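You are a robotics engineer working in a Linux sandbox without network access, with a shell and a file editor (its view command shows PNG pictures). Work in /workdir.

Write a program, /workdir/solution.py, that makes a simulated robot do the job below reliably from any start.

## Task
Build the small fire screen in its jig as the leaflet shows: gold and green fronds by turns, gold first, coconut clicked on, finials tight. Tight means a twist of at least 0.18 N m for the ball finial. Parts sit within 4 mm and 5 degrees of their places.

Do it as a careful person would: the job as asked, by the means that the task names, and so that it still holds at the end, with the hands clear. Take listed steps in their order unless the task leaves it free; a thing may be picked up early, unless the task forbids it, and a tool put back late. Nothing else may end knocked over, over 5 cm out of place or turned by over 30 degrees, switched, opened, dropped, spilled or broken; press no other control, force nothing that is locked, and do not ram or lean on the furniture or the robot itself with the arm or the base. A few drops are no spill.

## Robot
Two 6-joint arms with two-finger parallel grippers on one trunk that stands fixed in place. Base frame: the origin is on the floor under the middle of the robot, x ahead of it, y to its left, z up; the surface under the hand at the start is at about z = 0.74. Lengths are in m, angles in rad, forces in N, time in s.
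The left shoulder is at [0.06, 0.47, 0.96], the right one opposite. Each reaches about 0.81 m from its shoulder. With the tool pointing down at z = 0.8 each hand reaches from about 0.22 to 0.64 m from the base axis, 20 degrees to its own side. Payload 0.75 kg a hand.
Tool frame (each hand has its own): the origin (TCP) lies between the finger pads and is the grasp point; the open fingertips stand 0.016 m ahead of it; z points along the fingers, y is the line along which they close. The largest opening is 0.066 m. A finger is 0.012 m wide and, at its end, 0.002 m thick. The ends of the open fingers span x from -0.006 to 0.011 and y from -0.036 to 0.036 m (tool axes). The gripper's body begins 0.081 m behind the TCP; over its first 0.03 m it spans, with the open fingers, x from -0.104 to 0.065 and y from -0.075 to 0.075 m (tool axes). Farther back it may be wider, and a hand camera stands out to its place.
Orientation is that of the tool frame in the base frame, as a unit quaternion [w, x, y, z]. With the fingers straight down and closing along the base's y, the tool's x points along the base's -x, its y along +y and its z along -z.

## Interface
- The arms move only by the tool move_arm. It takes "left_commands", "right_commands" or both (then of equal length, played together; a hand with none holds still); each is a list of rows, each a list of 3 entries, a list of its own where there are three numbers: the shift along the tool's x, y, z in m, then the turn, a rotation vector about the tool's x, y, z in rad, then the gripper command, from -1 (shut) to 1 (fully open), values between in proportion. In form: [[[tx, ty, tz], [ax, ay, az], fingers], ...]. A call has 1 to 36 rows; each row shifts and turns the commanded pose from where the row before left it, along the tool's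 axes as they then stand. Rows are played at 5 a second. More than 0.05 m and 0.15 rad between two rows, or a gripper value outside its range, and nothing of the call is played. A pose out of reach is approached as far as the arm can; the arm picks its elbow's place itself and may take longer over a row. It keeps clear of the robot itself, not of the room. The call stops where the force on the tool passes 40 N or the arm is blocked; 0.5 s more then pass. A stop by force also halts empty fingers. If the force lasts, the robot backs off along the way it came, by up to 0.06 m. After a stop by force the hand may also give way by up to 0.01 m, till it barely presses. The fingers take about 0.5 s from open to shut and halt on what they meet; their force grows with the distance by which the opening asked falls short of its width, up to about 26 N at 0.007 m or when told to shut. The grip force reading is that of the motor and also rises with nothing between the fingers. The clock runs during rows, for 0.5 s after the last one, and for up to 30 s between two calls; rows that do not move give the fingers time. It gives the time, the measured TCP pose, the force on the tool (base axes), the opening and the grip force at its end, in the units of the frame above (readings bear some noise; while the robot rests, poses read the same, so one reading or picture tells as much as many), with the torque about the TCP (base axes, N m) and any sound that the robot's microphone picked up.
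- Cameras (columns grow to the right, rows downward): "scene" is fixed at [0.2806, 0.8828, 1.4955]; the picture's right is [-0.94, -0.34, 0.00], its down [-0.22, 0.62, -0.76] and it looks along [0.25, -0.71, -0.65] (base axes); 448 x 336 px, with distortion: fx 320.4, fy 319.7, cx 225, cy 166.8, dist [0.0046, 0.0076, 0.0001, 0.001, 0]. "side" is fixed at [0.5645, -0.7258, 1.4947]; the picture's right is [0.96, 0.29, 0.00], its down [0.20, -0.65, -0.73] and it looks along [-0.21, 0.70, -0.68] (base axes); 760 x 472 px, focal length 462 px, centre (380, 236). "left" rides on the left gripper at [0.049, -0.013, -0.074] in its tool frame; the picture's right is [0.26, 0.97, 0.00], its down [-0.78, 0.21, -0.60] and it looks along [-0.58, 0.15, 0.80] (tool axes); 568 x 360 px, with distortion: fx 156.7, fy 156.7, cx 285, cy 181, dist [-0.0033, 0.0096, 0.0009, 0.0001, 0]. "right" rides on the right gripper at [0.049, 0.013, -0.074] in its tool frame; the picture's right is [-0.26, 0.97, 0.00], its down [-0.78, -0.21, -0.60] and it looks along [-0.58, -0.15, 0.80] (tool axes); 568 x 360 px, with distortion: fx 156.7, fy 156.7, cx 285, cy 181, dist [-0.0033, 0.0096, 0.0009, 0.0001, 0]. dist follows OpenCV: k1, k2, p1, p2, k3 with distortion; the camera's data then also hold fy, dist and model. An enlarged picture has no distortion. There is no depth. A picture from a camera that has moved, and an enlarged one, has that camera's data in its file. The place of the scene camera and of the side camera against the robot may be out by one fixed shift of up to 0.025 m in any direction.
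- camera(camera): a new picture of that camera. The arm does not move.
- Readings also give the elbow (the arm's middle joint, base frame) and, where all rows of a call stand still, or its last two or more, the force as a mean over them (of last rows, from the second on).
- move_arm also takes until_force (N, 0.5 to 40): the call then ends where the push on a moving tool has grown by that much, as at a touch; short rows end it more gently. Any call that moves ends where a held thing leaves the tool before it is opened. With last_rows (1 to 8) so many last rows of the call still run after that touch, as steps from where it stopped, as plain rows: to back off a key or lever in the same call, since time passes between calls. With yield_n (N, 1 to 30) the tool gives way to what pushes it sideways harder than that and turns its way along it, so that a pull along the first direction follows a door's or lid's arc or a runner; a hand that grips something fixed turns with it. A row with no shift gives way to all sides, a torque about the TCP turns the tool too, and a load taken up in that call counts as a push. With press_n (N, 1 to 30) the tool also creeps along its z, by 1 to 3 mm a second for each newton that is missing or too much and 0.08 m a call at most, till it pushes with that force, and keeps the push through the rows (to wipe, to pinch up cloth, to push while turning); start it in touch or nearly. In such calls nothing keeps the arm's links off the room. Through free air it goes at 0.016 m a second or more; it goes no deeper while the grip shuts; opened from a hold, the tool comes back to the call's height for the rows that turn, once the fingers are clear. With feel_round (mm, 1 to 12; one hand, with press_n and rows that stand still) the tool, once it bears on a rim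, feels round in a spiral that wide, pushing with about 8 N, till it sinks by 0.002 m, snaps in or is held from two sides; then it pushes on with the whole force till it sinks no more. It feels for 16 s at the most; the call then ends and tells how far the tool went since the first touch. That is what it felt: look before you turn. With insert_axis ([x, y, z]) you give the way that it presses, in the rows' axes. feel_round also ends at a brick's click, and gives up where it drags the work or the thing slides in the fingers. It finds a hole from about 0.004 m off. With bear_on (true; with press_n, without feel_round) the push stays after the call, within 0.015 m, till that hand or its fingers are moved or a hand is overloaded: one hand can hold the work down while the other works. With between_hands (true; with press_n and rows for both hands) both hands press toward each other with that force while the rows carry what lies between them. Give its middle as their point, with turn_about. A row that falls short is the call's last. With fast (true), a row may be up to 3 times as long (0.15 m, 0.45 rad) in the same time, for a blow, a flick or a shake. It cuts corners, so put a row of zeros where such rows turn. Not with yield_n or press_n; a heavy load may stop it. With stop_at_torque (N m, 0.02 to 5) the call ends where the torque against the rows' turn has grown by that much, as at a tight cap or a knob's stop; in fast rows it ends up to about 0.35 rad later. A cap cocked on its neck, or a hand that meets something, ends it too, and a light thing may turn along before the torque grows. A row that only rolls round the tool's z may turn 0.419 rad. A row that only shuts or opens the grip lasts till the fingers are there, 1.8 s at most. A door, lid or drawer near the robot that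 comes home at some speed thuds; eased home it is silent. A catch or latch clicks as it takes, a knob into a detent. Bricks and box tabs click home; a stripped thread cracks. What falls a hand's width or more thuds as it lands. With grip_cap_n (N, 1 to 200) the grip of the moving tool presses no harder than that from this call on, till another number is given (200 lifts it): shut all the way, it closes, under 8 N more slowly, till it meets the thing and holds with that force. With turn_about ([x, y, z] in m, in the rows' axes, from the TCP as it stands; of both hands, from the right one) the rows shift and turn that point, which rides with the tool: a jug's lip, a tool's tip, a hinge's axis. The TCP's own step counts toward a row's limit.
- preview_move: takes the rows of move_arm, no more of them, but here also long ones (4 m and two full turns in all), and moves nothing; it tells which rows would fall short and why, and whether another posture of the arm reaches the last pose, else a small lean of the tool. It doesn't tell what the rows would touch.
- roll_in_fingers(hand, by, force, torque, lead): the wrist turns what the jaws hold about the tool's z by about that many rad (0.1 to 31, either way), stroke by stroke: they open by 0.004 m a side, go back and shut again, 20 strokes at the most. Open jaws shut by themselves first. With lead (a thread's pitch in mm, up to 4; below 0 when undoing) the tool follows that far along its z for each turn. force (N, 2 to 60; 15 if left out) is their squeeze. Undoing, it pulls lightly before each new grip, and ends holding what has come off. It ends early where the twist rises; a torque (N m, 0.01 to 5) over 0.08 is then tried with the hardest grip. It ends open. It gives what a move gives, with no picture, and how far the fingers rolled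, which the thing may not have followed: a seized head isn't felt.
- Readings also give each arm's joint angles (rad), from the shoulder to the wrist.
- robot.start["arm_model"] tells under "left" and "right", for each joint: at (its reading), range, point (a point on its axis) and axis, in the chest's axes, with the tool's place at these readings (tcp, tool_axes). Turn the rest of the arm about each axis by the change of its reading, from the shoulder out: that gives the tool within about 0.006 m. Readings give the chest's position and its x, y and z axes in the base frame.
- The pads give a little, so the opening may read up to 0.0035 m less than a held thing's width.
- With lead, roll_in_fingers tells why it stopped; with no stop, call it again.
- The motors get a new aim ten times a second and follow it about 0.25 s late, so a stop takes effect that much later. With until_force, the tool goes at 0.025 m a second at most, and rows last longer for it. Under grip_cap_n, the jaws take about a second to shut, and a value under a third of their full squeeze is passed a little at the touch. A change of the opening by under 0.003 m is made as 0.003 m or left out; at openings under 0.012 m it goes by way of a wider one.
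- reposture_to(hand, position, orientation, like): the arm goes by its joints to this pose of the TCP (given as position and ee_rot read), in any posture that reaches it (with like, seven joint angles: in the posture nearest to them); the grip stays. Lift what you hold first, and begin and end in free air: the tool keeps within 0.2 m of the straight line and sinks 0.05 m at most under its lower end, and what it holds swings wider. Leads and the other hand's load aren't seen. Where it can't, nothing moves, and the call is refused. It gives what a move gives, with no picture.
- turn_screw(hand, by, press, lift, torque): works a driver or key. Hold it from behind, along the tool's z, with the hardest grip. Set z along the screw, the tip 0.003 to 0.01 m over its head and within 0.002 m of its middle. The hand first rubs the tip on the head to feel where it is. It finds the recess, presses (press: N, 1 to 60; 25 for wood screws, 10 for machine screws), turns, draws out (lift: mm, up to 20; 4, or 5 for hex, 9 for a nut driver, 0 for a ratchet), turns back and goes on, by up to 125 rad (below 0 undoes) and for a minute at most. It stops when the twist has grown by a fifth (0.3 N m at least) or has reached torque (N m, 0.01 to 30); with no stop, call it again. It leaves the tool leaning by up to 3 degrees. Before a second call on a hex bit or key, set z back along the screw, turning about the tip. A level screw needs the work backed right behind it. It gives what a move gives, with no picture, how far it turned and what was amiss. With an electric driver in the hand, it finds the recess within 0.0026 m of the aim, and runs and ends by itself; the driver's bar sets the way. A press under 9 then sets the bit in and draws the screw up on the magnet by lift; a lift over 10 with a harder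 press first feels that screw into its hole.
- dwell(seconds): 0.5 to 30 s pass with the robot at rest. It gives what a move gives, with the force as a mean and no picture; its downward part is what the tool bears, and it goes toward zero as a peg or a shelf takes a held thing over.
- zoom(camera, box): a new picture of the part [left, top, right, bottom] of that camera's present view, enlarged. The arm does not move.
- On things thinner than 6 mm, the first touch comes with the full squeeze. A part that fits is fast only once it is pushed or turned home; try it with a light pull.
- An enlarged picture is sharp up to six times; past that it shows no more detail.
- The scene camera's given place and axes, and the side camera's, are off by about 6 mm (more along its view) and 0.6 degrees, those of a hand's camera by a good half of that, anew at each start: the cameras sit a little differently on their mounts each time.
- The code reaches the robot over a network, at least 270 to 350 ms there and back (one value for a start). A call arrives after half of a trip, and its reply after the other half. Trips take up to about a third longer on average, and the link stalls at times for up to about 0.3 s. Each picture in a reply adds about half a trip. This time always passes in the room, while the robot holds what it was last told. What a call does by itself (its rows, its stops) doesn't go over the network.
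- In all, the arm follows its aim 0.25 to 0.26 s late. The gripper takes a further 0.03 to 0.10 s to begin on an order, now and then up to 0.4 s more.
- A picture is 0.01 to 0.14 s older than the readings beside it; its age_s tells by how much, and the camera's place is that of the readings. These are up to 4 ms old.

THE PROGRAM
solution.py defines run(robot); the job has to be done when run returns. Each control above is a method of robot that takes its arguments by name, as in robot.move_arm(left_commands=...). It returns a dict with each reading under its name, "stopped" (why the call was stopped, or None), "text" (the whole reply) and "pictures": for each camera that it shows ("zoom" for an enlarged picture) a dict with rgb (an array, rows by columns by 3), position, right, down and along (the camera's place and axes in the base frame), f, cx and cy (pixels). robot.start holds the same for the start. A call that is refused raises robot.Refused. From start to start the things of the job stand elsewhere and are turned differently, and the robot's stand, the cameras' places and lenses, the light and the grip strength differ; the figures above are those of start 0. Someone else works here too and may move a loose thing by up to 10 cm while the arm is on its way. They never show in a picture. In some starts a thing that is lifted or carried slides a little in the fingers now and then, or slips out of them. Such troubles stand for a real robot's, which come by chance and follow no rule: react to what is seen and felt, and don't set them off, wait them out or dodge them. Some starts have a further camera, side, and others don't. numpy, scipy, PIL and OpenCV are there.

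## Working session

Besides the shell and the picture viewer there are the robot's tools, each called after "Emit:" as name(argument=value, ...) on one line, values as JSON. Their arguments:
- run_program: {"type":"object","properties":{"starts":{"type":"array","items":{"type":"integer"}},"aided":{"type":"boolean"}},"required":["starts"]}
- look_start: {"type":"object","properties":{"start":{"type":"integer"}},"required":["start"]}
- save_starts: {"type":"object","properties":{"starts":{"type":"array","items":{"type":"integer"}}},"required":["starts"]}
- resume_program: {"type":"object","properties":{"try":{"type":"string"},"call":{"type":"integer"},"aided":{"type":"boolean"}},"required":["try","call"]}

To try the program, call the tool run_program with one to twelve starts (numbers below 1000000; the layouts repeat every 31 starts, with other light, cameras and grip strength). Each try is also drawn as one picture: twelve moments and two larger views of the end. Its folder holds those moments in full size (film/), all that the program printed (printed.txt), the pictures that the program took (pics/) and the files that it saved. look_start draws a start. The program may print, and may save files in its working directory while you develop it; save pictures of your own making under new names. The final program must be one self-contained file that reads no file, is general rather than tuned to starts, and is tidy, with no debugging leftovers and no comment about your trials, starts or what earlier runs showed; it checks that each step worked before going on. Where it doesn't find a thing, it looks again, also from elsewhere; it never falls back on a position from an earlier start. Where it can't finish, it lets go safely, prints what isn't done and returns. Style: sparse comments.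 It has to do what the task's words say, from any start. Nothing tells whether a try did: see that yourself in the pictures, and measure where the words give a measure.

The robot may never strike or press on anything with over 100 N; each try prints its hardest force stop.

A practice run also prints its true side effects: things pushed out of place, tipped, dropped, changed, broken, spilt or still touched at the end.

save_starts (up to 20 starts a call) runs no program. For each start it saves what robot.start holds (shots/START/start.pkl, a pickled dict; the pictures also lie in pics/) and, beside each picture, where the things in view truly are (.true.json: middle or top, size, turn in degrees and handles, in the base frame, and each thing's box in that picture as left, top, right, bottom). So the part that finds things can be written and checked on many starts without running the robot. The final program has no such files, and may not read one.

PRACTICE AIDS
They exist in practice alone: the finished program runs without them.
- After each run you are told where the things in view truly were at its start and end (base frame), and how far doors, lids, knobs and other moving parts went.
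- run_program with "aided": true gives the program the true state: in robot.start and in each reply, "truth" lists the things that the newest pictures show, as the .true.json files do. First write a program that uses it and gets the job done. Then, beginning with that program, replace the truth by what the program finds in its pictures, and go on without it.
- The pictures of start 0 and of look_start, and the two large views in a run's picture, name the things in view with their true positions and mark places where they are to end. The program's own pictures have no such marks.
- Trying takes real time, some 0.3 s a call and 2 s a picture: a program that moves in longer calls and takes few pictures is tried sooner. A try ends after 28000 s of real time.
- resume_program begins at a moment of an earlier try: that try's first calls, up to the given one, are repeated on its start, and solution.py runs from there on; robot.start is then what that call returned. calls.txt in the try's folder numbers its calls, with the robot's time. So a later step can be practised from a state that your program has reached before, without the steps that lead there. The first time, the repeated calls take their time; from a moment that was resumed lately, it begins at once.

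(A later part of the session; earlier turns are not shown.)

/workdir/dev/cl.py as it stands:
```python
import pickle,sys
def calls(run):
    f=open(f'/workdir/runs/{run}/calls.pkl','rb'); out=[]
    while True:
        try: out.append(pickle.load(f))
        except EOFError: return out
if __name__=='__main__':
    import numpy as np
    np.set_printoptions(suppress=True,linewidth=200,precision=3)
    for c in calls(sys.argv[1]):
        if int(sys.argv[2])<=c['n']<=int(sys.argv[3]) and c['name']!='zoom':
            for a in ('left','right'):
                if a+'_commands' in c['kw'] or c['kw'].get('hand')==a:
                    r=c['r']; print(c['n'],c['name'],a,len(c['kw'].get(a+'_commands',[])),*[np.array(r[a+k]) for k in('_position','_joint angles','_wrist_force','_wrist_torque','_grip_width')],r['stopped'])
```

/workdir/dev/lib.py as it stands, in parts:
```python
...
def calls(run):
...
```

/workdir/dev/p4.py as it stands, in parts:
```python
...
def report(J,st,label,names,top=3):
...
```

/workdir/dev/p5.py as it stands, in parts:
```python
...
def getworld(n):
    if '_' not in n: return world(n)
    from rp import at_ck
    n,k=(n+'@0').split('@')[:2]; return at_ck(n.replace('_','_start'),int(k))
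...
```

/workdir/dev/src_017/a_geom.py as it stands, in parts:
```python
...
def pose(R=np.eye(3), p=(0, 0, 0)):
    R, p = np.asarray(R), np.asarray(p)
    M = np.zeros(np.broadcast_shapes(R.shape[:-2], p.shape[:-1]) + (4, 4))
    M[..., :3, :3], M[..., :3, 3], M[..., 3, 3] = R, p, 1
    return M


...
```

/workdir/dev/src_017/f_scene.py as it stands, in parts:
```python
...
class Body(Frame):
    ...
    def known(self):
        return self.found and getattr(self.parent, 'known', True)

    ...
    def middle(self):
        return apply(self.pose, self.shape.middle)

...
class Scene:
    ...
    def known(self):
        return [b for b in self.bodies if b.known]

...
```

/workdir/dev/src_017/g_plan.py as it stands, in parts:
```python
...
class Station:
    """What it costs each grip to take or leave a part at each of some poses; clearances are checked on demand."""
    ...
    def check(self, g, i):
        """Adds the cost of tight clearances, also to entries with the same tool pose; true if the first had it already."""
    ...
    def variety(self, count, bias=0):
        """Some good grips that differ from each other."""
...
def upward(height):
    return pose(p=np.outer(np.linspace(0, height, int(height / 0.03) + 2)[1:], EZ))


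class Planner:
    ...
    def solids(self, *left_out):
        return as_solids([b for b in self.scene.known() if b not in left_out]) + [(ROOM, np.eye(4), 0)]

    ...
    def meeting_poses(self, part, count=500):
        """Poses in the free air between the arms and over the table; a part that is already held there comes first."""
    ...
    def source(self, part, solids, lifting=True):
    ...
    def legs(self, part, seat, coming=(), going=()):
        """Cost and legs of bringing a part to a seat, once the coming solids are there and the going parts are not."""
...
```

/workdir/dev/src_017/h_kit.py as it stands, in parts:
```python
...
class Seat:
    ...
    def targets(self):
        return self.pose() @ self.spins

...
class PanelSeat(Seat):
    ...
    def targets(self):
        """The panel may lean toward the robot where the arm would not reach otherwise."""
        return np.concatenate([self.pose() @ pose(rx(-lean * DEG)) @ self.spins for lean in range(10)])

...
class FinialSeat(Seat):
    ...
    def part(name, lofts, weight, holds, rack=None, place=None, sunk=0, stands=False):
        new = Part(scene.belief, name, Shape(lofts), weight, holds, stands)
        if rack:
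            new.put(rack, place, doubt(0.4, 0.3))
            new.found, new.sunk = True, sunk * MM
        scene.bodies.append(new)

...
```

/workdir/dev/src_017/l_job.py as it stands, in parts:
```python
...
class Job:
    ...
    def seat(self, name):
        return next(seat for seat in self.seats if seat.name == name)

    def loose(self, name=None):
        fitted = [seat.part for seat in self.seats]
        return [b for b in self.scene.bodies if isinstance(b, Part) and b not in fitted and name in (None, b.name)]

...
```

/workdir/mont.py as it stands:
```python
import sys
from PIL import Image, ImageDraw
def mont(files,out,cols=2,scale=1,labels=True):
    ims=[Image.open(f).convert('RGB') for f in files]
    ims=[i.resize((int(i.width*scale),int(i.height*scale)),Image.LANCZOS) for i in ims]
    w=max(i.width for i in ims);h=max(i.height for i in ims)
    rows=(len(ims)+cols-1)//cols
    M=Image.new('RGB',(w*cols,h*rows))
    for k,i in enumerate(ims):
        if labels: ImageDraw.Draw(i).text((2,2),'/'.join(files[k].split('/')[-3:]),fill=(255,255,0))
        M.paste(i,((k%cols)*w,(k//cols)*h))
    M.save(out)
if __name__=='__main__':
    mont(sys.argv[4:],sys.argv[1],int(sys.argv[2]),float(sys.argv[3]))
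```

```bash
cd /workdir; cat > dev/t.py <<'E'
from lib import *
from cl import calls
for run,a,b,arm in (('017_start97',1044,1053,'right'),('017_start97',992,1002,'right'),('017_start101',1072,1089,'right')):
    for c in calls(run):
        if a<=c['n']<=b and c['name']=='move_arm':
            r=c['r']; rows=c['kw'].get(arm+'_commands') or []
            print(c['n'],len(rows),(np.array(r[arm+'_position'])*1e3).round(1),np.round(r[arm+'_joint angles'],2),r['text'].split('\n')[0][:170] if 'stopped' in r['text'] or 'short' in r['text'] or 'reach' in r['text'] or 'measured one' in r['text'] else '')
E
cd dev; python t.py
```

```text
1044 2 [ 580.   -91.8 1070.7] [ 0.38  0.88  0.    0.46  0.93  1.39 -1.2 ] 
1045 2 [ 579.4  -92.4 1069.5] [ 0.38  0.87  0.    0.47  0.93  1.38 -1.21] 
1046 9 [ 575.6  -90.  1085.1] [ 0.4   0.67  0.    0.8   0.93  1.15 -1.25] time_s: 1973.0
1047 2 [ 576.6  -87.7 1081. ] [ 0.41  0.68  0.    0.79  0.92  1.15 -1.27] 
1048 3 [ 585.1  -89.1 1049.9] [ 0.38  0.97  0.    0.34  0.92  1.43 -1.18] 
1049 3 [ 581.5  -92.6 1086.2] [ 0.38  0.89  0.    0.39  0.93  1.4  -1.2 ] 
1050 3 [ 579.1  -93.3 1076.3] [ 0.38  0.86  0.    0.47  0.93  1.39 -1.22] 
1051 2 [ 581.8  -91.5 1053.6] [ 0.38  0.9   0.    0.46  0.93  1.39 -1.2 ] 
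1052 2 [ 582.   -91.5 1052.8] [ 0.38  0.9   0.    0.47  0.94  1.39 -1.21] 
1053 9 [ 576.8  -87.8 1054.5] [ 0.53  0.46  0.    1.24  0.69  0.58 -0.92] 
992 2 [ 576.6  -93.3 1070.4] [ 0.38  0.82  0.    0.56  0.93  1.35 -1.25] 
993 2 [ 575.2  -93.9 1069.9] [ 0.39  0.82  0.    0.57  0.92  1.35 -1.26] 
994 2 [ 577.2  -93.4 1070.2] [ 0.38  0.82  0.    0.56  0.93  1.35 -1.25] 
995 3 [ 574.5  -93.7 1069.9] [ 0.38  0.8   0.    0.6   0.93  1.34 -1.27] 
996 15 [ 575.3  -93.9 1070. ] [ 0.38  0.81  0.    0.58  0.93  1.35 -1.26] 
999 9 [ 574.   -88.9 1073.1] [ 0.57  0.41  0.    1.29  0.5   0.46 -0.67] 
1000 2 [ 574.2  -90.9 1069. ] [ 0.57  0.41  0.    1.3   0.48  0.46 -0.67] 
1001 9 [ 577.8  -96.9 1057.7] [ 0.38  0.83  0.    0.59  0.93  1.35 -1.26] 
1072 31 [ 526.8  -40.1 1092.7] [ 0.74  0.46  0.    1.02  0.04  0.82 -0.16] 
1076 8 [ 533.9  -46.2 1086.5] [ 0.57  0.68  0.    0.66  0.58  1.23 -0.89] 
1077 3 [ 532.6  -44.5 1080.3] [ 0.57  0.67  0.    0.69  0.58  1.21 -0.91] 
1080 2 [ 535.6  -43.1 1080.5] [ 0.58  0.69  0.    0.65  0.56  1.23 -0.87] 
1081 2 [ 535.9  -42.8 1080.6] [ 0.58  0.69  0.    0.65  0.56  1.22 -0.86] 
1082 2 [ 534.7  -41.1 1084.2] [ 0.58  0.69  0.    0.65  0.56  1.22 -0.88] 
1083 3 [ 530.9  -37.6 1081.7] [ 0.59  0.67  0.    0.7   0.57  1.19 -0.9 ] 
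1084 15 [ 532.   -38.1 1081.7] [ 0.58  0.68  0.    0.66  0.56  1.21 -0.9 ] 
1087 15 [ 525.5  -32.  1091.8] [ 0.96  0.69  0.    0.69 -0.76  1.21  0.95] 
1088 2 [ 524.3  -31.  1092. ] [ 0.96  0.69  0.    0.69 -0.76  1.21  0.95] 
1089 16 [ 531.   -37.7 1086.5] [ 0.57  0.71  0.    0.61  0.63  1.26 -0.98] 
```

```bash
cd /workdir; grep -n "def leeway" -A8 src/e_arm.py; grep "find finial" runs/017_start101/log.txt | tail -1 | sed 's/array([^)]*),\? \?//g' | cut -c1-200; ls runs/017_start101/ | grep -v look_ | tr '\n' ' '; ls runs/017_start101/film | tail -3; ls runs/017_start101/pics | tail -4; cat dev/p4.py | head -30; sed -n 176,330p src/g_plan.py
```

```text
51:def leeway(q):
52-    """How far the joints are from their limits, a straight elbow and a straight wrist."""
53-    limits = np.minimum(q - LOWEST, HIGHEST - q).min(-1)
54-    return np.minimum(limits, np.minimum(0.6 * (q[..., 2] - ELBOW_OFFSET - 0.2), np.abs(q[..., 4]) - 0.2))
55-
56-
57-def shoulder_load(q, weight, point):
58-    """Torque on the shoulder from the arm and from a weight at this point of the tool's frame."""
59-    links = arm_links(q)
[1105 1912s c135] find finial [] [(2.2, [486, -90, 749]), (2.2, [486, -93, 753]), (2.1, [448, -84, 756]), (2.1, [486, -88, 748]), (2.1, [485, -92, 756]), (2.1, [447, -86, 756])]
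calls.pkl calls.txt ck_100_115.2.pkl ck_1060_1850.9.pkl ck_1093_1908.2.pkl ck_1106_1921.3.pkl ck_120_169.1.pkl ck_149_220.2.pkl ck_192_314.6.pkl ck_223_360.9.pkl ck_262_449.5.pkl ck_300_507.9.pkl ck_330_552.9.pkl ck_363_606.3.pkl ck_382_665.2.pkl ck_411_713.8.pkl ck_440_756.7.pkl ck_470_800.8.pkl ck_501_848.5.pkl ck_544_915.0.pkl ck_563_947.9.pkl ck_570_964.6.pkl ck_630_1048.8.pkl ck_642_1071.6.pkl ck_653_1088.3.pkl ck_707_1173.1.pkl ck_739_1224.1.pkl ck_776_1280.6.pkl ck_799_1314.2.pkl ck_82_73.3.pkl ck_840_1379.0.pkl ck_864_1418.0.pkl ck_937_1513.9.pkl film film.png log.txt pics printed.txt solution.py track.pkl 09_1314s.png
10_1628s.png
11_1921s.png
997_zoom.json
997_zoom.png
998_zoom.json
998_zoom.png
"why is a plan dear: p4.py world seat-index"
from p5 import *
import lib
def prep(n,k):
    J=getworld(n); S=J.scene
    for seat in [s for s in J.seats[:k] if not s.part]:
        part=[b for b in S.bodies if b.name==seat.name and b not in[s.part for s in J.seats]][0]
        h=seat.hosts[0].part; part.put(h,inv(h.pose)@seat.pose(),doubt(.1,.1)); part.found=True; seat.part=part
    return J
def report(J,st,label,names,top=3):
    P=J.planner; G=st.grips
    for k in (0,1):
        tot=np.where(G.arm==k,st.cost.min(1)+G.cost,np.inf); n0=np.isfinite(tot).sum(); g=np.argsort(tot)[:min(n0,1500)]
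        if n0>1500: g=np.random.permutation(np.flatnonzero(np.isfinite(tot)))[:1500]
        if not n0: print(label,'LR'[k],'unreachable'); continue
        g,i=st.best(g); st.checked[g[0],i[0]]=False; st.check(g,i); c=st.cost[g,i]+G.cost[g]; o=np.argsort(c)[:top]
        print(label,'LR'[k],'reach',n0,'ok',np.isfinite(c).sum(),'/',len(g),end=' ')
        for j in o:
            if np.isfinite(c[j]): T=st.poses[i[j]]@G.pose[g[j]]; print(f'| {c[j]:.1f} at',np.round(G.point[g[j]]*1e3).astype(int),'z',T[:3,2],f'lee {leeway(st.q[g[j],i[j]]):.2f}',end=' ')
        if np.isfinite(c).sum()<5:
            T=st.sweep(st.poses[i]@G.pose[g])[:300]; print({nm:int((hand_gap([s],T,opening_for(G.width[g][:300]),.004)<=0).sum()) for s,nm in zip(st.solids,names) if (hand_gap([s],T,opening_for(G.width[g][:300]),.004)<=0).any()},end='')
        print()
if __name__=='__main__':
  for a in sys.argv[1:]:
    n,k=a.split(':'); k=int(k); J=prep(n,k); seat=J.seats[k]; P=J.planner
    for part in [b for b in J.scene.bodies if b.name==seat.name and b not in[s.part for s in J.seats]]:
        print('==',n,part.name,'mid',np.round(apply(inv(J.scene.jig.pose),part.middle)*1e3),'y',part.pose[:3,1],'z',part.pose[:3,2]); G=P.grips(part); sol=P.solids(part); names=[b.name for b in J.scene.known() if b is not part]+['room']
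        w=P.way_out(part,sol); report(J,Station(P,part,G,part.pose[None],w,sol),f'src{np.round(w[-1,:3,3]*1e3)}',names,2)
    report(J,Station(P,part,G,seat.targets(),seat.way(),sol),'goal',names,2)
        return g[self.checked[g, i] & np.isfinite(self.cost[g, i])]


class Leg:
    """One grip on a part, from where it is taken to where it is left."""

    def __init__(self, kind, source, g, goal, h, i):
        self.kind, self.grip, self.arm = kind, goal.grips[h], goal.planner.arms[goal.grips.arm[h]]
        self.q_from, self.way_out = source.q[g], source.way
        self.q_to, self.target, self.way_in = goal.q[h, i], goal.poses[i], goal.way


def upward(height):
    return pose(p=np.outer(np.linspace(0, height, int(height / 0.03) + 2)[1:], EZ))


class Planner:
    def __init__(self, scene, arms):
        self.scene, self.arms, self.rng, self.daring = scene, arms, scene.rng, 0.0

    def solids(self, *left_out):
        return as_solids([b for b in self.scene.known() if b not in left_out]) + [(ROOM, np.eye(4), 0)]

    def grips(self, part):
        """The part's grasps for either arm; for a held part, the first is the grip that it is in."""
        tables = [Rows(**vars(part.grasps), arm=np.full(len(part.grasps), k), taken=np.zeros(len(part.grasps), bool))
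                  for k in range(2)]
        grips = Rows.join([tables[0][:1]] + tables)
        for k, arm in enumerate(self.arms):
            if arm.held is part:
                grips.pose[0], grips.width[0], grips.arm[0], grips.taken[0] = inv(part.local), arm.grip.width, k, True
                grips.point[0] = apply(inv(arm.grip.pose @ part.local), arm.grip.point)
                grips.cost[0], grips.firm[0] = 0, arm.grip.firm
        for G in part.shunned:
            D = inv(G) @ grips.pose[1:]
            grips.cost[1:] += 3 * np.exp(-norm(rotvec(D)) / 0.4 - norm(D[:, :3, 3]) / 0.02)
        return grips

    def opening(self, part, T, width):
        """As wide an opening as there is room for round a part."""
        openings, poses = np.linspace(opening_for(width), width + 7 * MM, 3), [T @ shift(z=-k * BACK_OFF) for k in (0, 0.3)]
        clear = hand_gap(self.solids(part), np.array([poses] * 3), openings, 0.009)
        return openings[np.argmax(np.minimum(clear, (openings - width) / 2) + 0.1 * openings)]

    def way_out(self, part, solids):
        """Shifts that lift a part clear; one that lies under something is first drawn sideways."""
        if part.parent is not self.scene.ground:
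            return upward(part.sunk + 12 * MM)
        X = apply(part.pose, part.shape.surface(300)[0])
        sideways = [0 * EZ] + [rz(a) @ EX * d for d in (0.015, 0.03, 0.05, 0.08) for a in np.arange(12) * np.pi / 6]
        ways = np.array([[*np.linspace(h * EZ, h * EZ + s, 5), *np.linspace(h * EZ + s, 0.07 * EZ + s, 7)[1:]]
                         for s in sideways for h in (0.004, 0.012, 0.024)])
        if gap(solids, X + ways[0][:, None], 0, 0.004).min() > 2 * MM:
            return upward(0.03)
        clear = gap(solids, X[::2] + ways.reshape(-1, 1, 3), 0, 0.004).reshape(len(ways), -1)
        return pose(p=ways[np.argmin(np.sum((0.004 - clear) ** 2, 1) + 3e-4 * norm(ways[:, -1, :2]))][::2])

    def unhindered(self, part, spots, coming):
        """Resting poses at those spots where the table, the jig or a rack has room."""
        jig, M = self.scene.jig, part.resting_poses(self.rng, len(spots))
        M[:, :2, 3] = spots - M[:, :2, :3] @ part.shape.middle
        M = M[part.rests_well(M)]
        X = apply(M, part.dots)
        local, floor = apply(inv(jig.pose), X), np.full(len(M), TABLE_Z)
        inside = ((local[..., 0] > TABLE_EDGE + 0.02) & (np.abs(local[..., 1]) < 0.6)).all(1)
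        for board in self.scene.known():
            if board is jig or 'rack' in board.name:
                local, low, high = apply(inv(board.pose), X)[..., :2], board.shape.low[0], board.shape.high[0]
                floor[((local > low[:2] + 5 * MM) & (local < high[:2] - 5 * MM)).all((1, 2))] += high[2]
        M[:, 2, 3] = floor - (M[:, 2, :3] @ part.shape.corners.T).min(1)
        X = apply(M, part.dots)
        raised = np.concatenate([X[..., :2], np.maximum(X[..., 2:], floor[:, None, None] + 0.018)], -1)
        clear = np.minimum(gap(self.solids(part), raised, 0, 0.02), gap(coming, X, 0.04, 0.02))
        return M[inside & (clear > 0.015)]

    def free_poses(self, part, coming, count=300):
        """Resting poses clear of what is there and what is coming; where they are scarce, more are sought next to them."""
        rng = self.rng
        spots = self.scene.jig.pose[:2, 3] + rng.triangular((-0.3, -0.6), (-0.2, -0.1), (0.15, 0.6), (5000, 2))
        M = self.unhindered(part, spots, coming)
        if 0 < len(M) < count:
            spots = rng.normal(rng.choice(apply(M, part.shape.middle[None])[:, 0, :2], 5000), 0.012)
            M = np.concatenate([M, self.unhindered(part, spots, coming)])
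        return M[:count]

    def meeting_poses(self, part, count=500):
        """Poses in the free air between the arms and over the table; a part that is already held there comes first."""
        edge = self.scene.jig.pose[0, 3] + TABLE_EDGE
        middle = self.rng.uniform((edge + 0.07 * (part.weight < 3), -0.15, 0.92), (edge + 0.2, 0.2, 1.16), (count, 3))
        poses = pose(Rotation.random(count, self.rng).as_matrix(), middle) @ pose(p=-part.balance)
        if norm(middle - part.middle).min() < 0.06 and any(arm.held is part for arm in self.arms):
            poses[0] = part.pose
        return poses[gap(self.solids(part), apply(poses, part.cover.centres), part.cover.radii, 0.03) > 0.025]

    def relay(self, kind, source, goal, poses):
        """The cheapest two legs by way of one of the poses: handed over there, or laid down and taken anew."""
        grips, handed = source.grips, kind == 'hand over'
        bar = np.where(above_table(poses[:60], grips.pose).any(1), 0, np.inf)
        a = source.variety(50, bar)
        b = goal.variety(100, soft_least(elbowing(grips, grips[a])) if handed else bar)
        if min(len(a), len(b)) == 0:
            return np.inf, []
        middle = Station(self, source.part, grips[np.concatenate([a, b])], poses, upward(0.025), goal.solids)
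        pair = (grips.cost + source.cost.min(1))[a, None] + (grips.cost + goal.cost.min(1))[b]
        between, doubtful = inv(grips.pose[a])[:, None] @ grips.pose[b], np.full(pair.shape, handed)
        if handed:
            middle.cost[:, 1:] += 3 * np.allclose(poses[0], source.part.pose)
            pair += elbowing(grips[a], grips[b])
        for k in range(30):
            cost = middle.guarded(0.03 * k * k).astype(np.float32)
            total = np.float32(pair + 0.03 * k * k * doubtful)[..., None] + cost[:len(a), None] + cost[len(a):]
            total = total.reshape(-1, len(poses))
            best, i = np.argsort(total.min(1))[:25], np.argsort(total.min(0))[:25]
            best, i = np.append(best, total[:, i].argmin(0)), np.append(total[best].argmin(1), i)
            g, h = np.unravel_index(best, pair.shape)
            if np.isinf(total[best[0], i[0]]):
                break
            settled = middle.check(g, i) & middle.check(h + len(a), i) & ~doubtful[g[0], h[0]]
            for width in set(grips.width[a[g[doubtful[g, h]]]]):
                j = doubtful[g, h] & (grips.width[a[g]] == width)
                pair[g[j], h[j]] += hands_apart(width, between[g[j], h[j]], grips.width[b[h[j]]])
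            doubtful[g, h] = False
            if settled:
                first = Leg(kind, source, source.best(a[g[0]]), middle, g[0], i[0])
                second = Leg('fit', middle, (h[0] + len(a), i[0]), goal, *goal.best(b[h[0]]))
                if not handed or self.arms_apart(first, second):
                    return total[best[0], i[0]] + (4 if handed else source.part.laying_cost), [first, second]
                middle.cost[:, i[0]] += 1
        return np.inf, []

    def detour(self, source, goal, spots):
        """A first step where two legs do not suffice: the part is laid down in the open or passed to the other hand."""
        part, grips = source.part, source.grips
        if np.isfinite(part.laying_cost):
            cost, legs = self.relay('lay down', source, source, spots)
        else:
            anywhere = Station(self, part, grips, self.meeting_poses(part, 20), upward(0.01), source.solids)
            ends = goal.variety(30)
            anywhere.cost += soft_least(elbowing(grips, grips[ends]) + (grips.cost + goal.cost.min(1))[ends])[:, None]
            anywhere.cost[~grips.firm] = np.inf
            cost, legs = self.relay('hand over', source, anywhere, self.meeting_poses(part))
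        for leg in legs[1:]:
            leg.kind = 'keep'
        return cost + 15, legs

    def arms_apart(self, first, second):
        giver, taker = first.arm.links(first.q_to), second.arm.links(second.q_from)
        return all(gap([(LINK, one[1], 0), (PALM, one[2], 0)], *arm_balls(other[0][None], other[1][None]), 0.05) > 0.04
                   for one, other in ((giver, taker), (taker, giver)))

    def source(self, part, solids, lifting=True):
        grips = self.grips(part)
        held = grips.taken[0]
        way = self.way_out(part, solids) if lifting and not held else upward(4 * MM)
        source = Station(self, part, grips, part.pose[None], way, solids)
```

```bash
cd /workdir; rm -f v/*; python mont.py v/a.png 2 0.8 $(ls runs/017_start101/pics/110[2-5]_zoom.png); cd dev; python p4.py 017_101@-1:18 2>&1 | cut -c1-260; sed -n 330,372p ../src/g_plan.py
```

```text
== 017_101@-1 finial mid [ -68. -203.   13.] y [-0.13 -0.45 -0.89] z [-0.99  0.04  0.12]
src[ 0.  0. 70.] L reach 6 ok 0 / 6 {'rail rack': 6, 'jig': 6, 'socketed rail': 1, 'green rack': 6, 'drooping green frond': 4, 'arching green frond': 3, 'rising green frond': 2, 'drooping gold frond': 1, 'upright': 1, 'panel': 2, 'trunk': 4, 'foot': 4, 'room':
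src[ 0.  0. 70.] R reach 42 ok 0 / 42 {'rail rack': 16, 'jig': 26, 'green rack': 42, 'drooping green frond': 1, 'arching green frond': 10, 'rising green frond': 3, 'upright': 2, 'panel': 2, 'trunk': 1, 'foot': 2, 'room': 40}
goal L reach 72 ok 0 / 72 {'plain rail': 72, 'drooping green frond': 18, 'arching green frond': 36, 'rising green frond': 54, 'upright green frond': 72, 'drooping gold frond': 18, 'arching gold frond': 36, 'rising gold frond': 54, 'upright gold frond': 72, 'up
goal R reach 126 ok 54 / 126 | 1.7 at [ 0  0 28] z [ 0.49  0.55 -0.67] lee 0.41 | 1.7 at [ 0  0 28] z [ 0.49  0.55 -0.67] lee 0.41 
        source = Station(self, part, grips, part.pose[None], way, solids)
        if held:
            source.cost[:, 0], source.checked[:] = np.where(grips.taken, 0, np.inf), True
        elif part.cocks and lifting and isinstance(part.parent, Body):
            source.cost[norm(grips.point[:, :2]) > 0.015] += 100 if part.shunned else 20  # lifted by its blade, it tends to lock
            source.cost[~grips.firm] = np.inf
        return source

    def aside(self, part, coming):
        """The legs of laying a part down away from the coming solids."""
        source = self.source(part, self.solids(part))
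        legs = self.detour(source, source, self.free_poses(part, coming))[1]
        note('aside', part.name, [describe(leg) for leg in legs[:1]], [leg.target[:3, 3] for leg in legs[:1]])  #dev
        return legs

    def legs(self, part, seat, coming=(), going=()):
        """Cost and legs of bringing a part to a seat, once the coming solids are there and the going parts are not."""
        targets, way = seat.resumed(part) if seat.bears(part) else (seat.targets(), seat.way())
        source = self.source(part, [*self.solids(part, *going), *coming], not seat.bears(part))
        grips, plans = source.grips, [(np.inf, [])]
        goal = Station(self, part, grips, targets, way, source.solids)
        goal.cost += np.where(grips.firm[:, None], tilt_of(inv(targets[0]) @ targets) / DEG, np.inf)
        goal.cost += 5 * (part.weight > 3) * np.exp(-leeway(goal.q) / 0.25)
        for _ in range(40):
            total = grips.cost + source.cost.min(1) + goal.cost.min(1)
            g = np.argsort(total)[:min(50, np.isfinite(total).sum())]
            if len(g) == 0:
                break
            if source.check(*source.best(g)) & goal.check(*goal.best(g)):
                plans.append((total[g[0]], [Leg('fit', source, source.best(g[0]), goal, *goal.best(g[0]))]))
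                break
        if plans[-1][0] > (60 if part.weight > 3 else 9) and not seat.bears(part):
            spots = self.free_poses(part, coming)
            plans.append(self.relay('hand over', source, goal, self.meeting_poses(part)))
            if min(cost for cost, _ in plans) > part.laying_cost + 4 < np.inf:
                plans.append(self.relay('lay down', source, goal, spots))
            if min(cost for cost, _ in plans) > 80 and np.isfinite(goal.cost).any():
                plans.append(self.detour(source, goal, spots))
        note('plan', part.name, np.array([c for c, _ in plans[1:]]), [describe(leg) for leg in min(plans, key=lambda plan: plan[0])[1]])  #dev
        return min(plans, key=lambda plan: plan[0])

    def route(self, arm, goal, opening):
        """Corners of a clear path in joint space; the wrist straightens only in free air, as a move of its own."""ls: cannot access 'runs/017_start101/pics/110[2-5]_zoom.png': No such file or directory
Traceback (most recent call last):
  File "/workdir/mont.py", line 14, in <module>
    mont(sys.argv[4:],sys.argv[1],int(sys.argv[2]),float(sys.argv[3]))
    ~~~~^^^^^^^^^^^^^^^^^^^^^^^^^^^^^^^^^^^^^^^^^^^^^^^^^^^^^^^^^^^^^^
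  File "/workdir/mont.py", line 6, in mont
    w=max(i.width for i in ims);h=max(i.height for i in ims)
ValueError: max() iterable argument is empty
```

View /workdir/v/a.png

```text
The path /workdir/v/a.png does not exist. Please provide a valid path.
```

```bash
cd /workdir; python mont.py v/a.png 2 0.8 $(ls runs/017_start101/pics/*_zoom.png | sort -t/ -k4 -n | tail -4)
```

```text
(no output)
```

View /workdir/v/a.png

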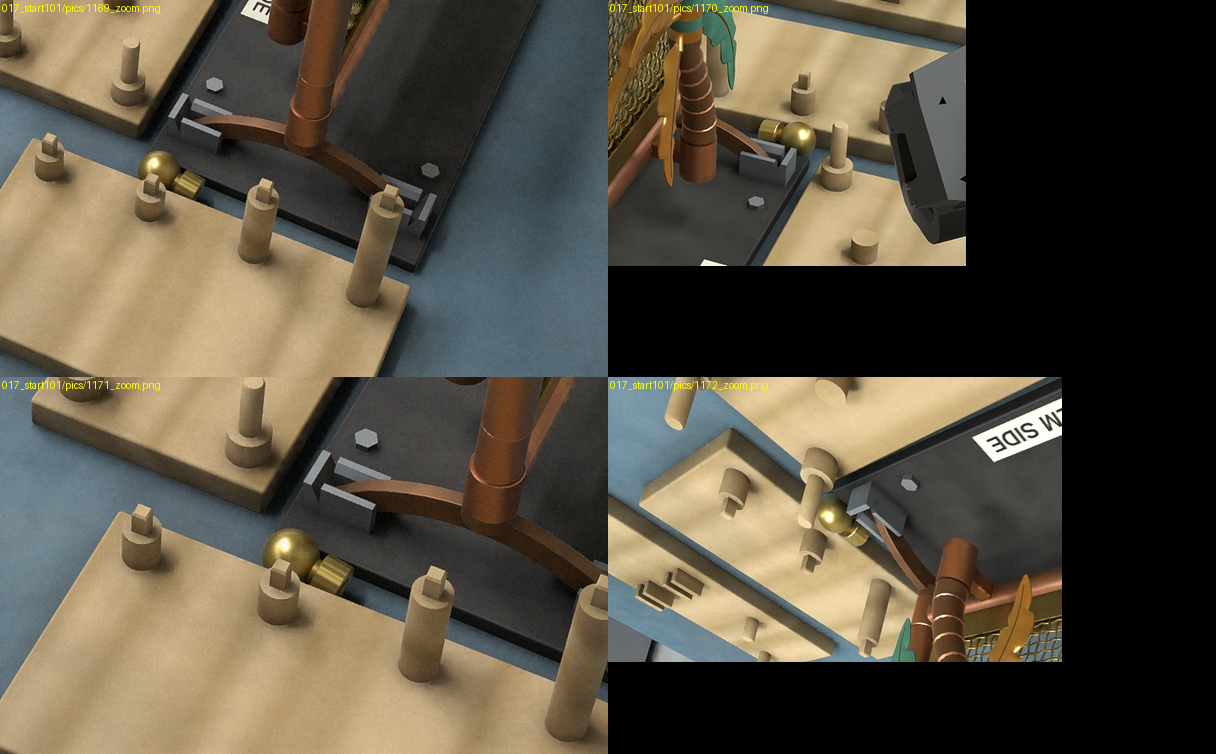

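```bash
cd /workdir; ./lr 017_start106 642 644 150 | head -12; grep -n "travel left" runs/017_start106/log.txt | awk -F'[[ ]' '$2<644' | tail -1 | cut -c1-150; echo; for s in 107 121 95; do echo == $s; grep -B4 -m1 "cannot follow" runs/017_start$s/log.txt | cut -c1-170; done
```

```text
642 look coconut [ld] [-0. 0.2 -0.2] [0.3 0.1 -0.9] coconut:0.82/966 trunk:0.62/144 socketed :0.90/1347 foot:0.98/477 jig:0.91/1460 rising gr:0.85/109
642 misfit [8.72 0.52 0.61] [-0.5 1.3 8.7] [0.1 -0.6 -1.4]
643 glide 3 [1.9 0.7 2.6] [-0.3 -0.3 0.2] [2. -0.7 -2.7] [-0.01 0.04 -0.05] 
643 TROUBLE the coconut does not go in
643 -- call 643
643 plan coconut [2.82] ['fit left at [0, 0, 15] tilt 57>57 lee 0.51 0.42 q4 0.7 0.6']
643 TROUBLE the left arm cannot follow a straight line
643 -- call 643
643 plan coconut [2.82] ['fit left at [0, 0, 15] tilt 57>57 lee 0.51 0.42 q4 0.7 0.6']
643 TROUBLE the left arm cannot follow a straight line
643 -- call 643
643 plan coconut [2.82] ['fit left at [0, 0, 15] tilt 57>57 lee 0.51 0.42 q4 0.7 0.6']
491:[546 892s c73] travel left 3 20 [-0.1  0.4  1.6]mm [-0.1  0.2  0.2]deg [-0.5   0.53  1.05 -0.6   1.33 -1.76]

== 107
[131 192s c30] look foot ['left', 'scene', 'right'] [ 4.6 -7.2  0. ]mm [-4.7 -5.2  1.5]deg foot:0.27/1841 jig:0.89/2512 f:0.90/164 f:0.98/356
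[131 192s c31] look foot ['left', 'scene', 'right'] [-18.2   7.7   2.7]mm [ 6.4 13.9  1.3]deg foot:0.07/1684 jig:0.87/2464 f:0.92/148 f:0.93/368
[131 192s c31] look foot ['left', 'scene', 'right'] [21.8 -6.5  2.8]mm [ -4.5 -16.2   0.5]deg foot:0.92/1679 jig:0.92/2653 f:0.90/164 f:0.93/368
[131 192s c31]   misfit [27.1  23.88 16.76] [23.7 -3.3 27.1]mm [ -4.5 -16.1   0.9]deg
[131 192s c31] TROUBLE the left arm cannot follow a straight line
== 121
[134 184s c24] look foot ['left', 'side', 'right'] [-1.3  1.   0.2]mm [ 0.  -0.2  0.5]deg foot:0.14/2357 jig:0.90/3340 f:0.94/324 f:0.81/352
[134 184s c24] look foot ['left', 'side', 'right'] [4.3 9.  0.4]mm [ 6.8 -3.1 -5.2]deg foot:0.22/2357 jig:0.91/3300 f:0.92/296 f:0.82/356
[134 184s c24] look foot ['left', 'side', 'right'] [25.4  7.9  4.5]mm [  4.5 -18.3   0.2]deg foot:0.95/2306 jig:0.92/3411 f:0.89/316 f:0.85/352
[134 184s c24]   misfit [27.32 28.17 19.12] [25.7 11.5 27.3]mm [  4.9 -18.5   0.2]deg
[134 184s c24] TROUBLE the left arm cannot follow a straight line
== 95
[734 1199s c101] travel right 2 40 [-1.7 -0.1 -0.2]mm [ 0.  -0.3  0.5]deg [ 1.15  0.38  2.06 -1.22  0.28 -2.62]
[736 1199s c101] look plain rail ['right', 'left'] [-1.   0.8  2. ]mm [0.  3.2 0.1]deg plain rai:0.93/2700 rail rack:0.99/1599 f:0.91/348 f:0.49/488
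[737 1202s c101]   glide 0.0 [-0.  -0.7 -1.5]mm [-0.1 -0.  -0.2]deg [-0.8 -2.8  1.9] [-0.03 -0.03 -0.05] 
[738 1204s c101] grip plain rail 21.2 21.8
[738 1204s c101] TROUBLE the right arm cannot follow a straight line
```

```bash
cd /workdir; ./lv 17 114 80 175 170 | grep -v "glide" | head -40
```

```text
81 look trunk [ld] [1.2 -0.5 0.4] [-1. -0.4 -0.] trunk:0.88 jig:0.95
84 look trunk [l] [0.6 0.7 -1.2] [2. 0.7 -0.4] trunk:0.90 panel rac:0.96
88 look trunk [l] [0.2 -0.6 -2.1] [3.3 0.5 0.2] trunk:0.96 panel rac:0.97
89 plan foot [13.04 inf] ['hand over right at [0, 0, 70] tilt 53>96 1.0 1.1', 'fit left at [-30, 0, 26] tilt 101>24 1.6 0.5']
89 plan foot [11.82 inf] ['hand over right at [0, 0, 38] tilt 60>74 0.5 1.0', 'fit left at [0, 0, 83] tilt 44>47 0.8 1.0']
93 look foot [rd] [5.7 0.5 -7.1] [-0.2 0. -0.1] foot:0.95 foot rack:0.98
93 TROUBLE the foot has moved
94 plan foot [13.59 inf] ['hand over right at [0, 0, 83] tilt 90>104 1.7 0.8', 'fit left at [-30, 0, 26] tilt 94>27 1.0 0.4']
94 plan foot [13.99 inf] ['hand over right at [0, 0, 70] tilt 70>95 0.8 1.0', 'fit left at [30, 0, 26] tilt 71>24 0.9 0.5']
98 look foot [rd] [-0.6 0.4 -0.9] [0. 0. 0.] foot:0.92 foot rack:0.97
100 grip foot 11.1 12.8
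103 look foot [rd] [0.9 0.3 0.5] [0.1 0.3 0.5] foot:0.85 foot rack:0.97
109 look foot [dr] [1.7 1.6 -1.6] [-1.8 4.7 -3.1] foot:0.07/2160
111 look foot [drls] [-0.2 -1.3 -3.9] [-0.1 4.5 -2.3] foot:0.08 jig:0.87
111 look foot [drls] [10.3 12.2 -9.5] [7.1 3.8 10.6] foot:0.19 jig:0.87
111 look foot [drls] [-7.1 -5. -14.9] [12. 4.2 -9.6] foot:0.16 jig:0.87
111 look foot [drls] [33.3 59. -0.] [-6.3 3.3 54.5] foot:0.93 jig:0.83
111 TROUBLE the foot has moved
112 plan foot [inf inf inf] []
112 TROUBLE no grip brings the foot to its place
112 plan foot [inf inf inf] []
112 TROUBLE no grip brings the foot to its place
112 plan foot [inf inf inf] []
112 TROUBLE no grip brings the foot to its place
112 plan foot [inf inf inf] []
112 TROUBLE no grip brings the foot to its place
112 plan foot [inf inf inf] []
112 TROUBLE no grip brings the foot to its place
112 plan foot [inf inf inf] []
112 TROUBLE no grip brings the foot to its place
112 plan foot [inf inf inf] []
112 TROUBLE no grip brings the foot to its place
112 plan foot [inf inf inf] []
112 TROUBLE no grip brings the foot to its place
112 plan foot [inf inf inf] []
112 TROUBLE no grip brings the foot to its place
112 plan foot [inf inf inf] []
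112 TROUBLE no grip brings the foot to its place
112 plan foot [inf inf inf] []
112 TROUBLE no grip brings the foot to its place
```

```bash
cd /workdir; ./lr 017_start114 100 112 190 | grep -v "plan\|TROUBLE no\|-- call" | head -14; ls runs/017_start114/ck_*; rm -f v/*; python mont.py v/a.png 1 0.7 $(ls runs/017_start114/look_0111* | tail -1) $(ls runs/017_start114/look_0103* | tail -1); cat dev/p5.py | head -30
```

```text
100 grip foot 11.1 12.8
101 glide 0 [0.2 -0.2 -0.6] [0. -0.1 0.1] [3.8 -0.7 -6.1] [-0.13 -0.06 0.04] 
103 look foot [rd] [0.9 0.3 0.5] [0.1 0.3 0.5] foot:0.85/1651 foot rack:0.97/2542 green rac:0.86/902
106 travel right 4 74 [-1.7 1.5 -2.7] [0. 0.1 0.5] [1.11 0.67 1.33 -2.46 0.83 0.68]
107 travel left 2 15 [-2.6 -1.7 -0.4] [0.4 0.1 -0.4] [-0.39 0.41 1.61 -1.91 1.08 0.78]
109 look foot [dr] [1.7 1.6 -1.6] [-1.8 4.7 -3.1] foot:0.07/2160
111 look foot [drls] [-0.2 -1.3 -3.9] [-0.1 4.5 -2.3] foot:0.08/2959 jig:0.87/120
111 look foot [drls] [10.3 12.2 -9.5] [7.1 3.8 10.6] foot:0.19/2693 jig:0.87/120
111 look foot [drls] [-7.1 -5. -14.9] [12. 4.2 -9.6] foot:0.16/2897 jig:0.87/120
111 look foot [drls] [33.3 59. -0.] [-6.3 3.3 54.5] foot:0.93/2714 jig:0.83/120
111 TROUBLE the foot has moved
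112 TROUBLE giving up on the foot
runs/017_start114/ck_112_167.5.pkl
runs/017_start114/ck_73_64.7.pkl
runs/017_start114/ck_89_98.3.pkl
runs/017_start114/ck_94_118.3.pkl
"kinematic run: perfect tracking, no pictures"
from p1 import *
import lib,traceback
def getworld(n):
    if '_' not in n: return world(n)
    from rp import at_ck
    n,k=(n+'@0').split('@')[:2]; return at_ck(n.replace('_','_start'),int(k))
def kin(J,only,log):
    M=J.motion; clock=[0]; want=[0]
    def reply(stop=None,text=''): return {'stopped':stop,'text':text,**{a+k:[0,0,0] for a in('left','right') for k in('_wrist_force','_wrist_torque','_gripper_force')}}
    def play(paths,opening=None,**o):
        clock[0]+=.2*max(map(len,paths.values()))+.9
        for a,p in paths.items():
            if opening is not None: a.width=a.opening=opening
            setq(a,p[-1])
        M.heard+=' click'
        if o and log[-1][:1]!='~': log.extend(['','~%d'%(6*max(map(len,paths.values())))])
        r=reply('torque' if 'stop_at_torque' in o else None)
        for a in('left','right'): r[a+'_wrist_torque']=[0,0,.4]
        return r
    def call(control,**k):
        if 'like' in k: a=J.sight.hands[k['hand']]; setq(a,np.delete(k['like'],2)*a.signs); clock[0]+=3
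        return reply()
    def fingers(a,o,f=0): a.opening=o; a.width=o or want[0]; setq(a,a.q); clock[0]+=1.5; return reply()
    take=J.take
    def take2(part,leg,l): want[0]=leg.grip.width; log.append(leg.arm.name[0].upper()+{'fit':'','lay down':'_','hand over':'>','keep':'k'}[leg.kind]); take(part,leg,l)
    def press(a,f):
        if a.held and a.held.name=='coconut': setq(a,a.solve(shift(z=-J.seats[12].misfit(a.held.pose)[0])@a.tool.pose))
        M.heard+=' click'; return reply()
    def check(p,*a,**k):
```

View /workdir/v/a.png

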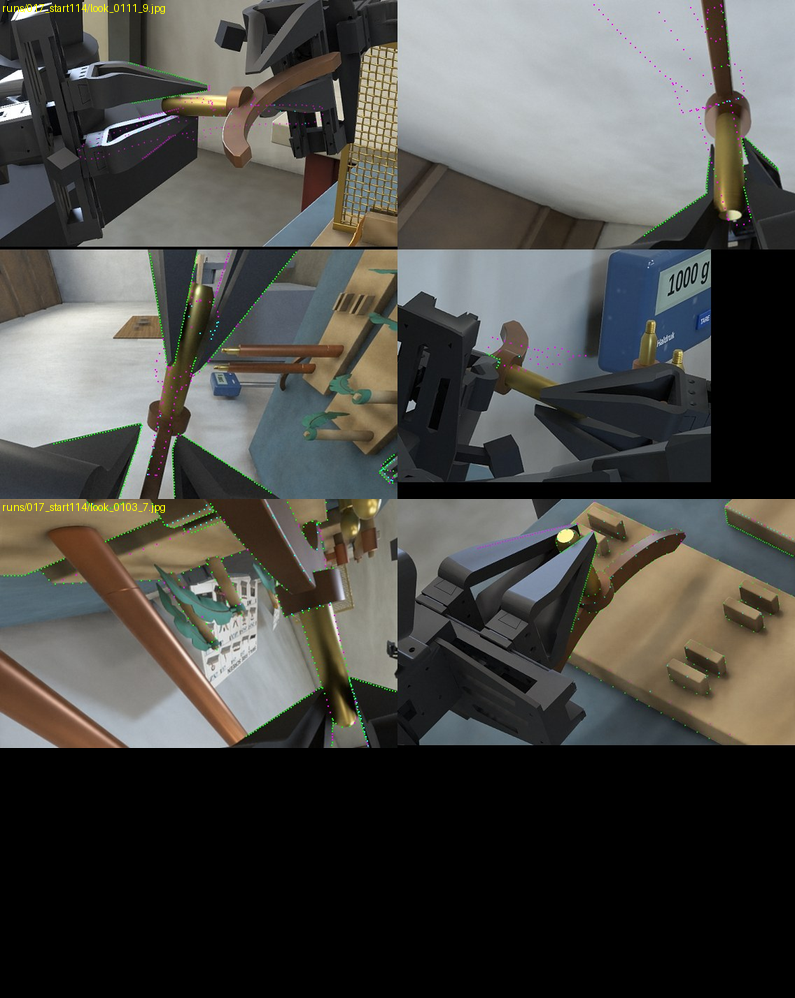

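```bash
cd /workdir; grep -n "^PIVOT_TORQUE\|^BACK_OFF" src/*.py; sed -n 372,441p src/g_plan.py; cat > dev/t.py <<'E'
from p4 import *
J=getworld('017_114@-1'); P=J.planner; part=J.arms[1].held; seat=J.seats[0]
print(part and part.name, part.known)
src=P.source(part,P.solids(part)); G=src.grips; print(G.point[0],G.pose[0][:3].round(3),G.width[0],src.cost[0],G.firm[0])
print(src.variety(50))
poses=P.meeting_poses(part); m=Station(P,part,G[:1],poses,upward(.025),src.solids); print(len(poses),np.sort(m.cost[0])[:5])
i=np.argsort(m.cost[0])[:20]; m.check(0*i,i); print(m.cost[0,i])
print(P.legs(part,seat)[0])
E
cd dev; python t.py 2>&1 | cut -c1-200
```

```text
src/g_plan.py:3:BACK_OFF = 45 * MM
src/g_plan.py:4:PIVOT_TORQUE = np.array([0.3, 0.08, 0.3])  # N m that the pads bear about the tool's axes
        """Corners of a clear path in joint space; the wrist straightens only in free air, as a move of its own."""
        other, held = self.arms[1 - self.arms.index(arm)], arm.held
        solids = self.solids(held) + as_solids(other.solids)
        X, radii = hand_balls(opening)
        carried = len(X)
        if held:
            X, radii = np.concatenate([X, apply(held.local, held.cover.centres)]), np.concatenate([radii, held.cover.radii])

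        def twist(q):
            if not held:
                return np.zeros(len(q))
            return strain(held.weight, held.local[:3, :3] @ (held.balance - arm.grip.point), arm.links(q)[2])

        def clearance(q):
            upper, fore, tool = arm.links(q)
            Y, (limbs, thickness) = apply(tool, X), arm_balls(upper, fore)
            clear = gap(solids, np.concatenate([Y, limbs], 1), np.concatenate([radii, thickness]), 0.02)
            own = np.concatenate([apply(inv(upper), Y), apply(inv(fore), Y[:, carried:])], 1)
            return np.minimum(clear, gap([(LINK, np.eye(4), 0)], own, 0, 0.02))

        def sweep(a, b):
            return norm(apply(arm.links(a)[2], X[::6]) - apply(arm.links(b)[2], X[::6])).max(-1)

        def passable(q):
            wanted = np.min([c - 1.5 * MM + 0.08 * sweep(q, end) for c, end in zip(tight, ends)], 0)
            return (clearance(q) > np.minimum(wanted, 0.016)) & (twist(q) < twist(ends).max() + 1.5)

        def open_edge(a, b):
            line = np.linspace(a, b, 5)
            line = np.linspace(a, b, int(4 * sweep(line[1:], line[:-1]).max() / 0.015) + 4)[1:-1]
            return passable(line[1::5]).all() and passable(line).all()

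        ends = np.array([arm.q, goal])
        tight, rng = clearance(ends), self.rng
        if arm.q[4] * goal[4] > 0 and open_edge(*ends):
            return list(ends)
        for count in (24, 60, 120):
            side = rng.integers(2, size=count)
            moves = rng.uniform((-0.7, -0.5, 0), (0.3, 0.5, 1), (count, 3)) * rng.uniform(0.03, 0.3, (count, 1))
            side[:8], moves[:8] = [0, 1] * 4, np.outer(np.repeat([0.03, 0.07, 0.13, 0.22], 2), EZ)
            share = np.where(np.arange(count) < 0.7 * count, side, rng.random(count))
            along = np.array([blend(*arm.links(ends)[2], t) for t in share])
            raised = arm.solve(pose(p=moves) @ along, np.sign(ends[side, 4]))
            mix = rng.random((count, 1)) + 0.25 * rng.normal(size=(count, 6))
            between = mix * ends[0] + (1 - mix) * ends[1] + rng.normal(size=(count, 6)) * count / 200
            between[:, 1:3] += rng.uniform((-0.9, 0), (-0.1, 0.6), (count, 2))
            flips = between[:count // 3 * (arm.q[4] * goal[4] < 0)] * (1, 1, 1, 1, 0, 1)
            nodes = np.concatenate([raised, between] + [flips + (0, 0, 0, 0, bend, 0) for bend in (0.25, -0.25)])
            nodes = np.concatenate([ends, nodes[(leeway(nodes) > 0.03) & passable(nodes)]])
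            change = np.abs(nodes[:, None] - nodes)
            length = norm(change * (2, 2, 2, 1, 1, 0.7)) + 0.2
            length[(np.outer(nodes[:, 4], nodes[:, 4]) < 0) & (np.delete(change, 4, -1).max(-1) > 0)] = np.inf
            length += 50 * (arm.overloaded(nodes) & (nodes[:, 1, None] < nodes[:, 1]))
            cleared = set()
            for _ in range(3 * count):
                distance, before = dijkstra(length, indices=1, return_predecessors=True)
                if np.isinf(distance[0]):
                    break
                path = [0]
                while path[-1] != 1:
                    path.append(before[path[-1]])
                for i, j in zip(path, path[1:]):
                    if (i, j) not in cleared and not open_edge(nodes[i], nodes[j]):
                        length[i, j] = length[j, i] = np.inf
                        length[[i, j]] += 0.15
                        break
                    cleared.add((i, j))
                else:
                    return list(nodes[path])
        raise Trouble(f'no clear path for the {arm.name} arm')
foot True
[-0.01 -0.    0.08] [[ 0.87  0.14 -0.48 -0.01]
 [ 0.16 -0.99  0.01 -0.  ]
 [-0.47 -0.09 -0.88  0.09]] 0.0128 [0.] True
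[0]
500 [0.21 0.43 0.46 0.59 0.61]
[0.3  0.52 0.55 0.68 0.69 0.73 0.73 0.74 0.74 0.76 0.75 0.87 0.76 1.3  0.79 0.79  inf 0.83 0.84 0.91]
plan foot [inf inf inf] []
inf
```

```bash
cd /workdir/dev; cat > t.py <<'E'
from p4 import *
for w in('017_114@2','017_114@-1'):
    J=getworld(w); P=J.planner; part=J.arms[1].held or J.loose('foot')[0]; seat=J.seats[0]
    print(J.scene.jig.pose[:3,3].round(4),[a.belief.values[a.offsets].round(3) for a in J.arms],P.daring)
    src=P.source(part,P.solids(part)); G=src.grips; names=[b.name for b in J.scene.known() if b is not part]+['room']
    goal=Station(P,part,G,seat.targets(),seat.way(),src.solids); report(J,goal,'goal',names,2)
    print([(b.name,b.middle.round(3)) for b in J.loose() if b.name in('trunk','foot')])
E
python t.py 2>&1 | cut -c1-250
```

```text
[0.58 0.11 0.74] [array([-0.  ,  0.01, -0.02,  0.01,  0.02,  0.03]), array([-0.01, -0.01, -0.01,  0.05, -0.  ,  0.02])] 0.0
goal L reach 1322 ok 756 / 1322 | 0.5 at [ 0  0 70] z [ 0.21  0.   -0.98] lee 0.47 | 0.5 at [ 0  0 70] z [ 0.21  0.   -0.98] lee 0.47 
goal R unreachable
[('trunk', array([0.51, 0.68, 0.75])), ('foot', array([ 0.44, -0.38,  0.8 ])), ('foot', array([ 0.66, -0.44,  0.79]))]
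[0.58 0.11 0.74] [array([-0.  ,  0.01, -0.02,  0.01,  0.02,  0.04]), array([-0.01, -0.01, -0.01,  0.05, -0.  ,  0.02])] 0.0
goal L reach 1320 ok 754 / 1320 | 0.5 at [ 0  0 70] z [ 0.21 -0.   -0.98] lee 0.48 | 0.5 at [ 0  0 70] z [ 0.21 -0.   -0.98] lee 0.48 
goal R unreachable
[('trunk', array([0.51, 0.68, 0.75])), ('foot', array([0.49, 0.07, 1.09])), ('foot', array([ 0.66, -0.44,  0.79]))]
```

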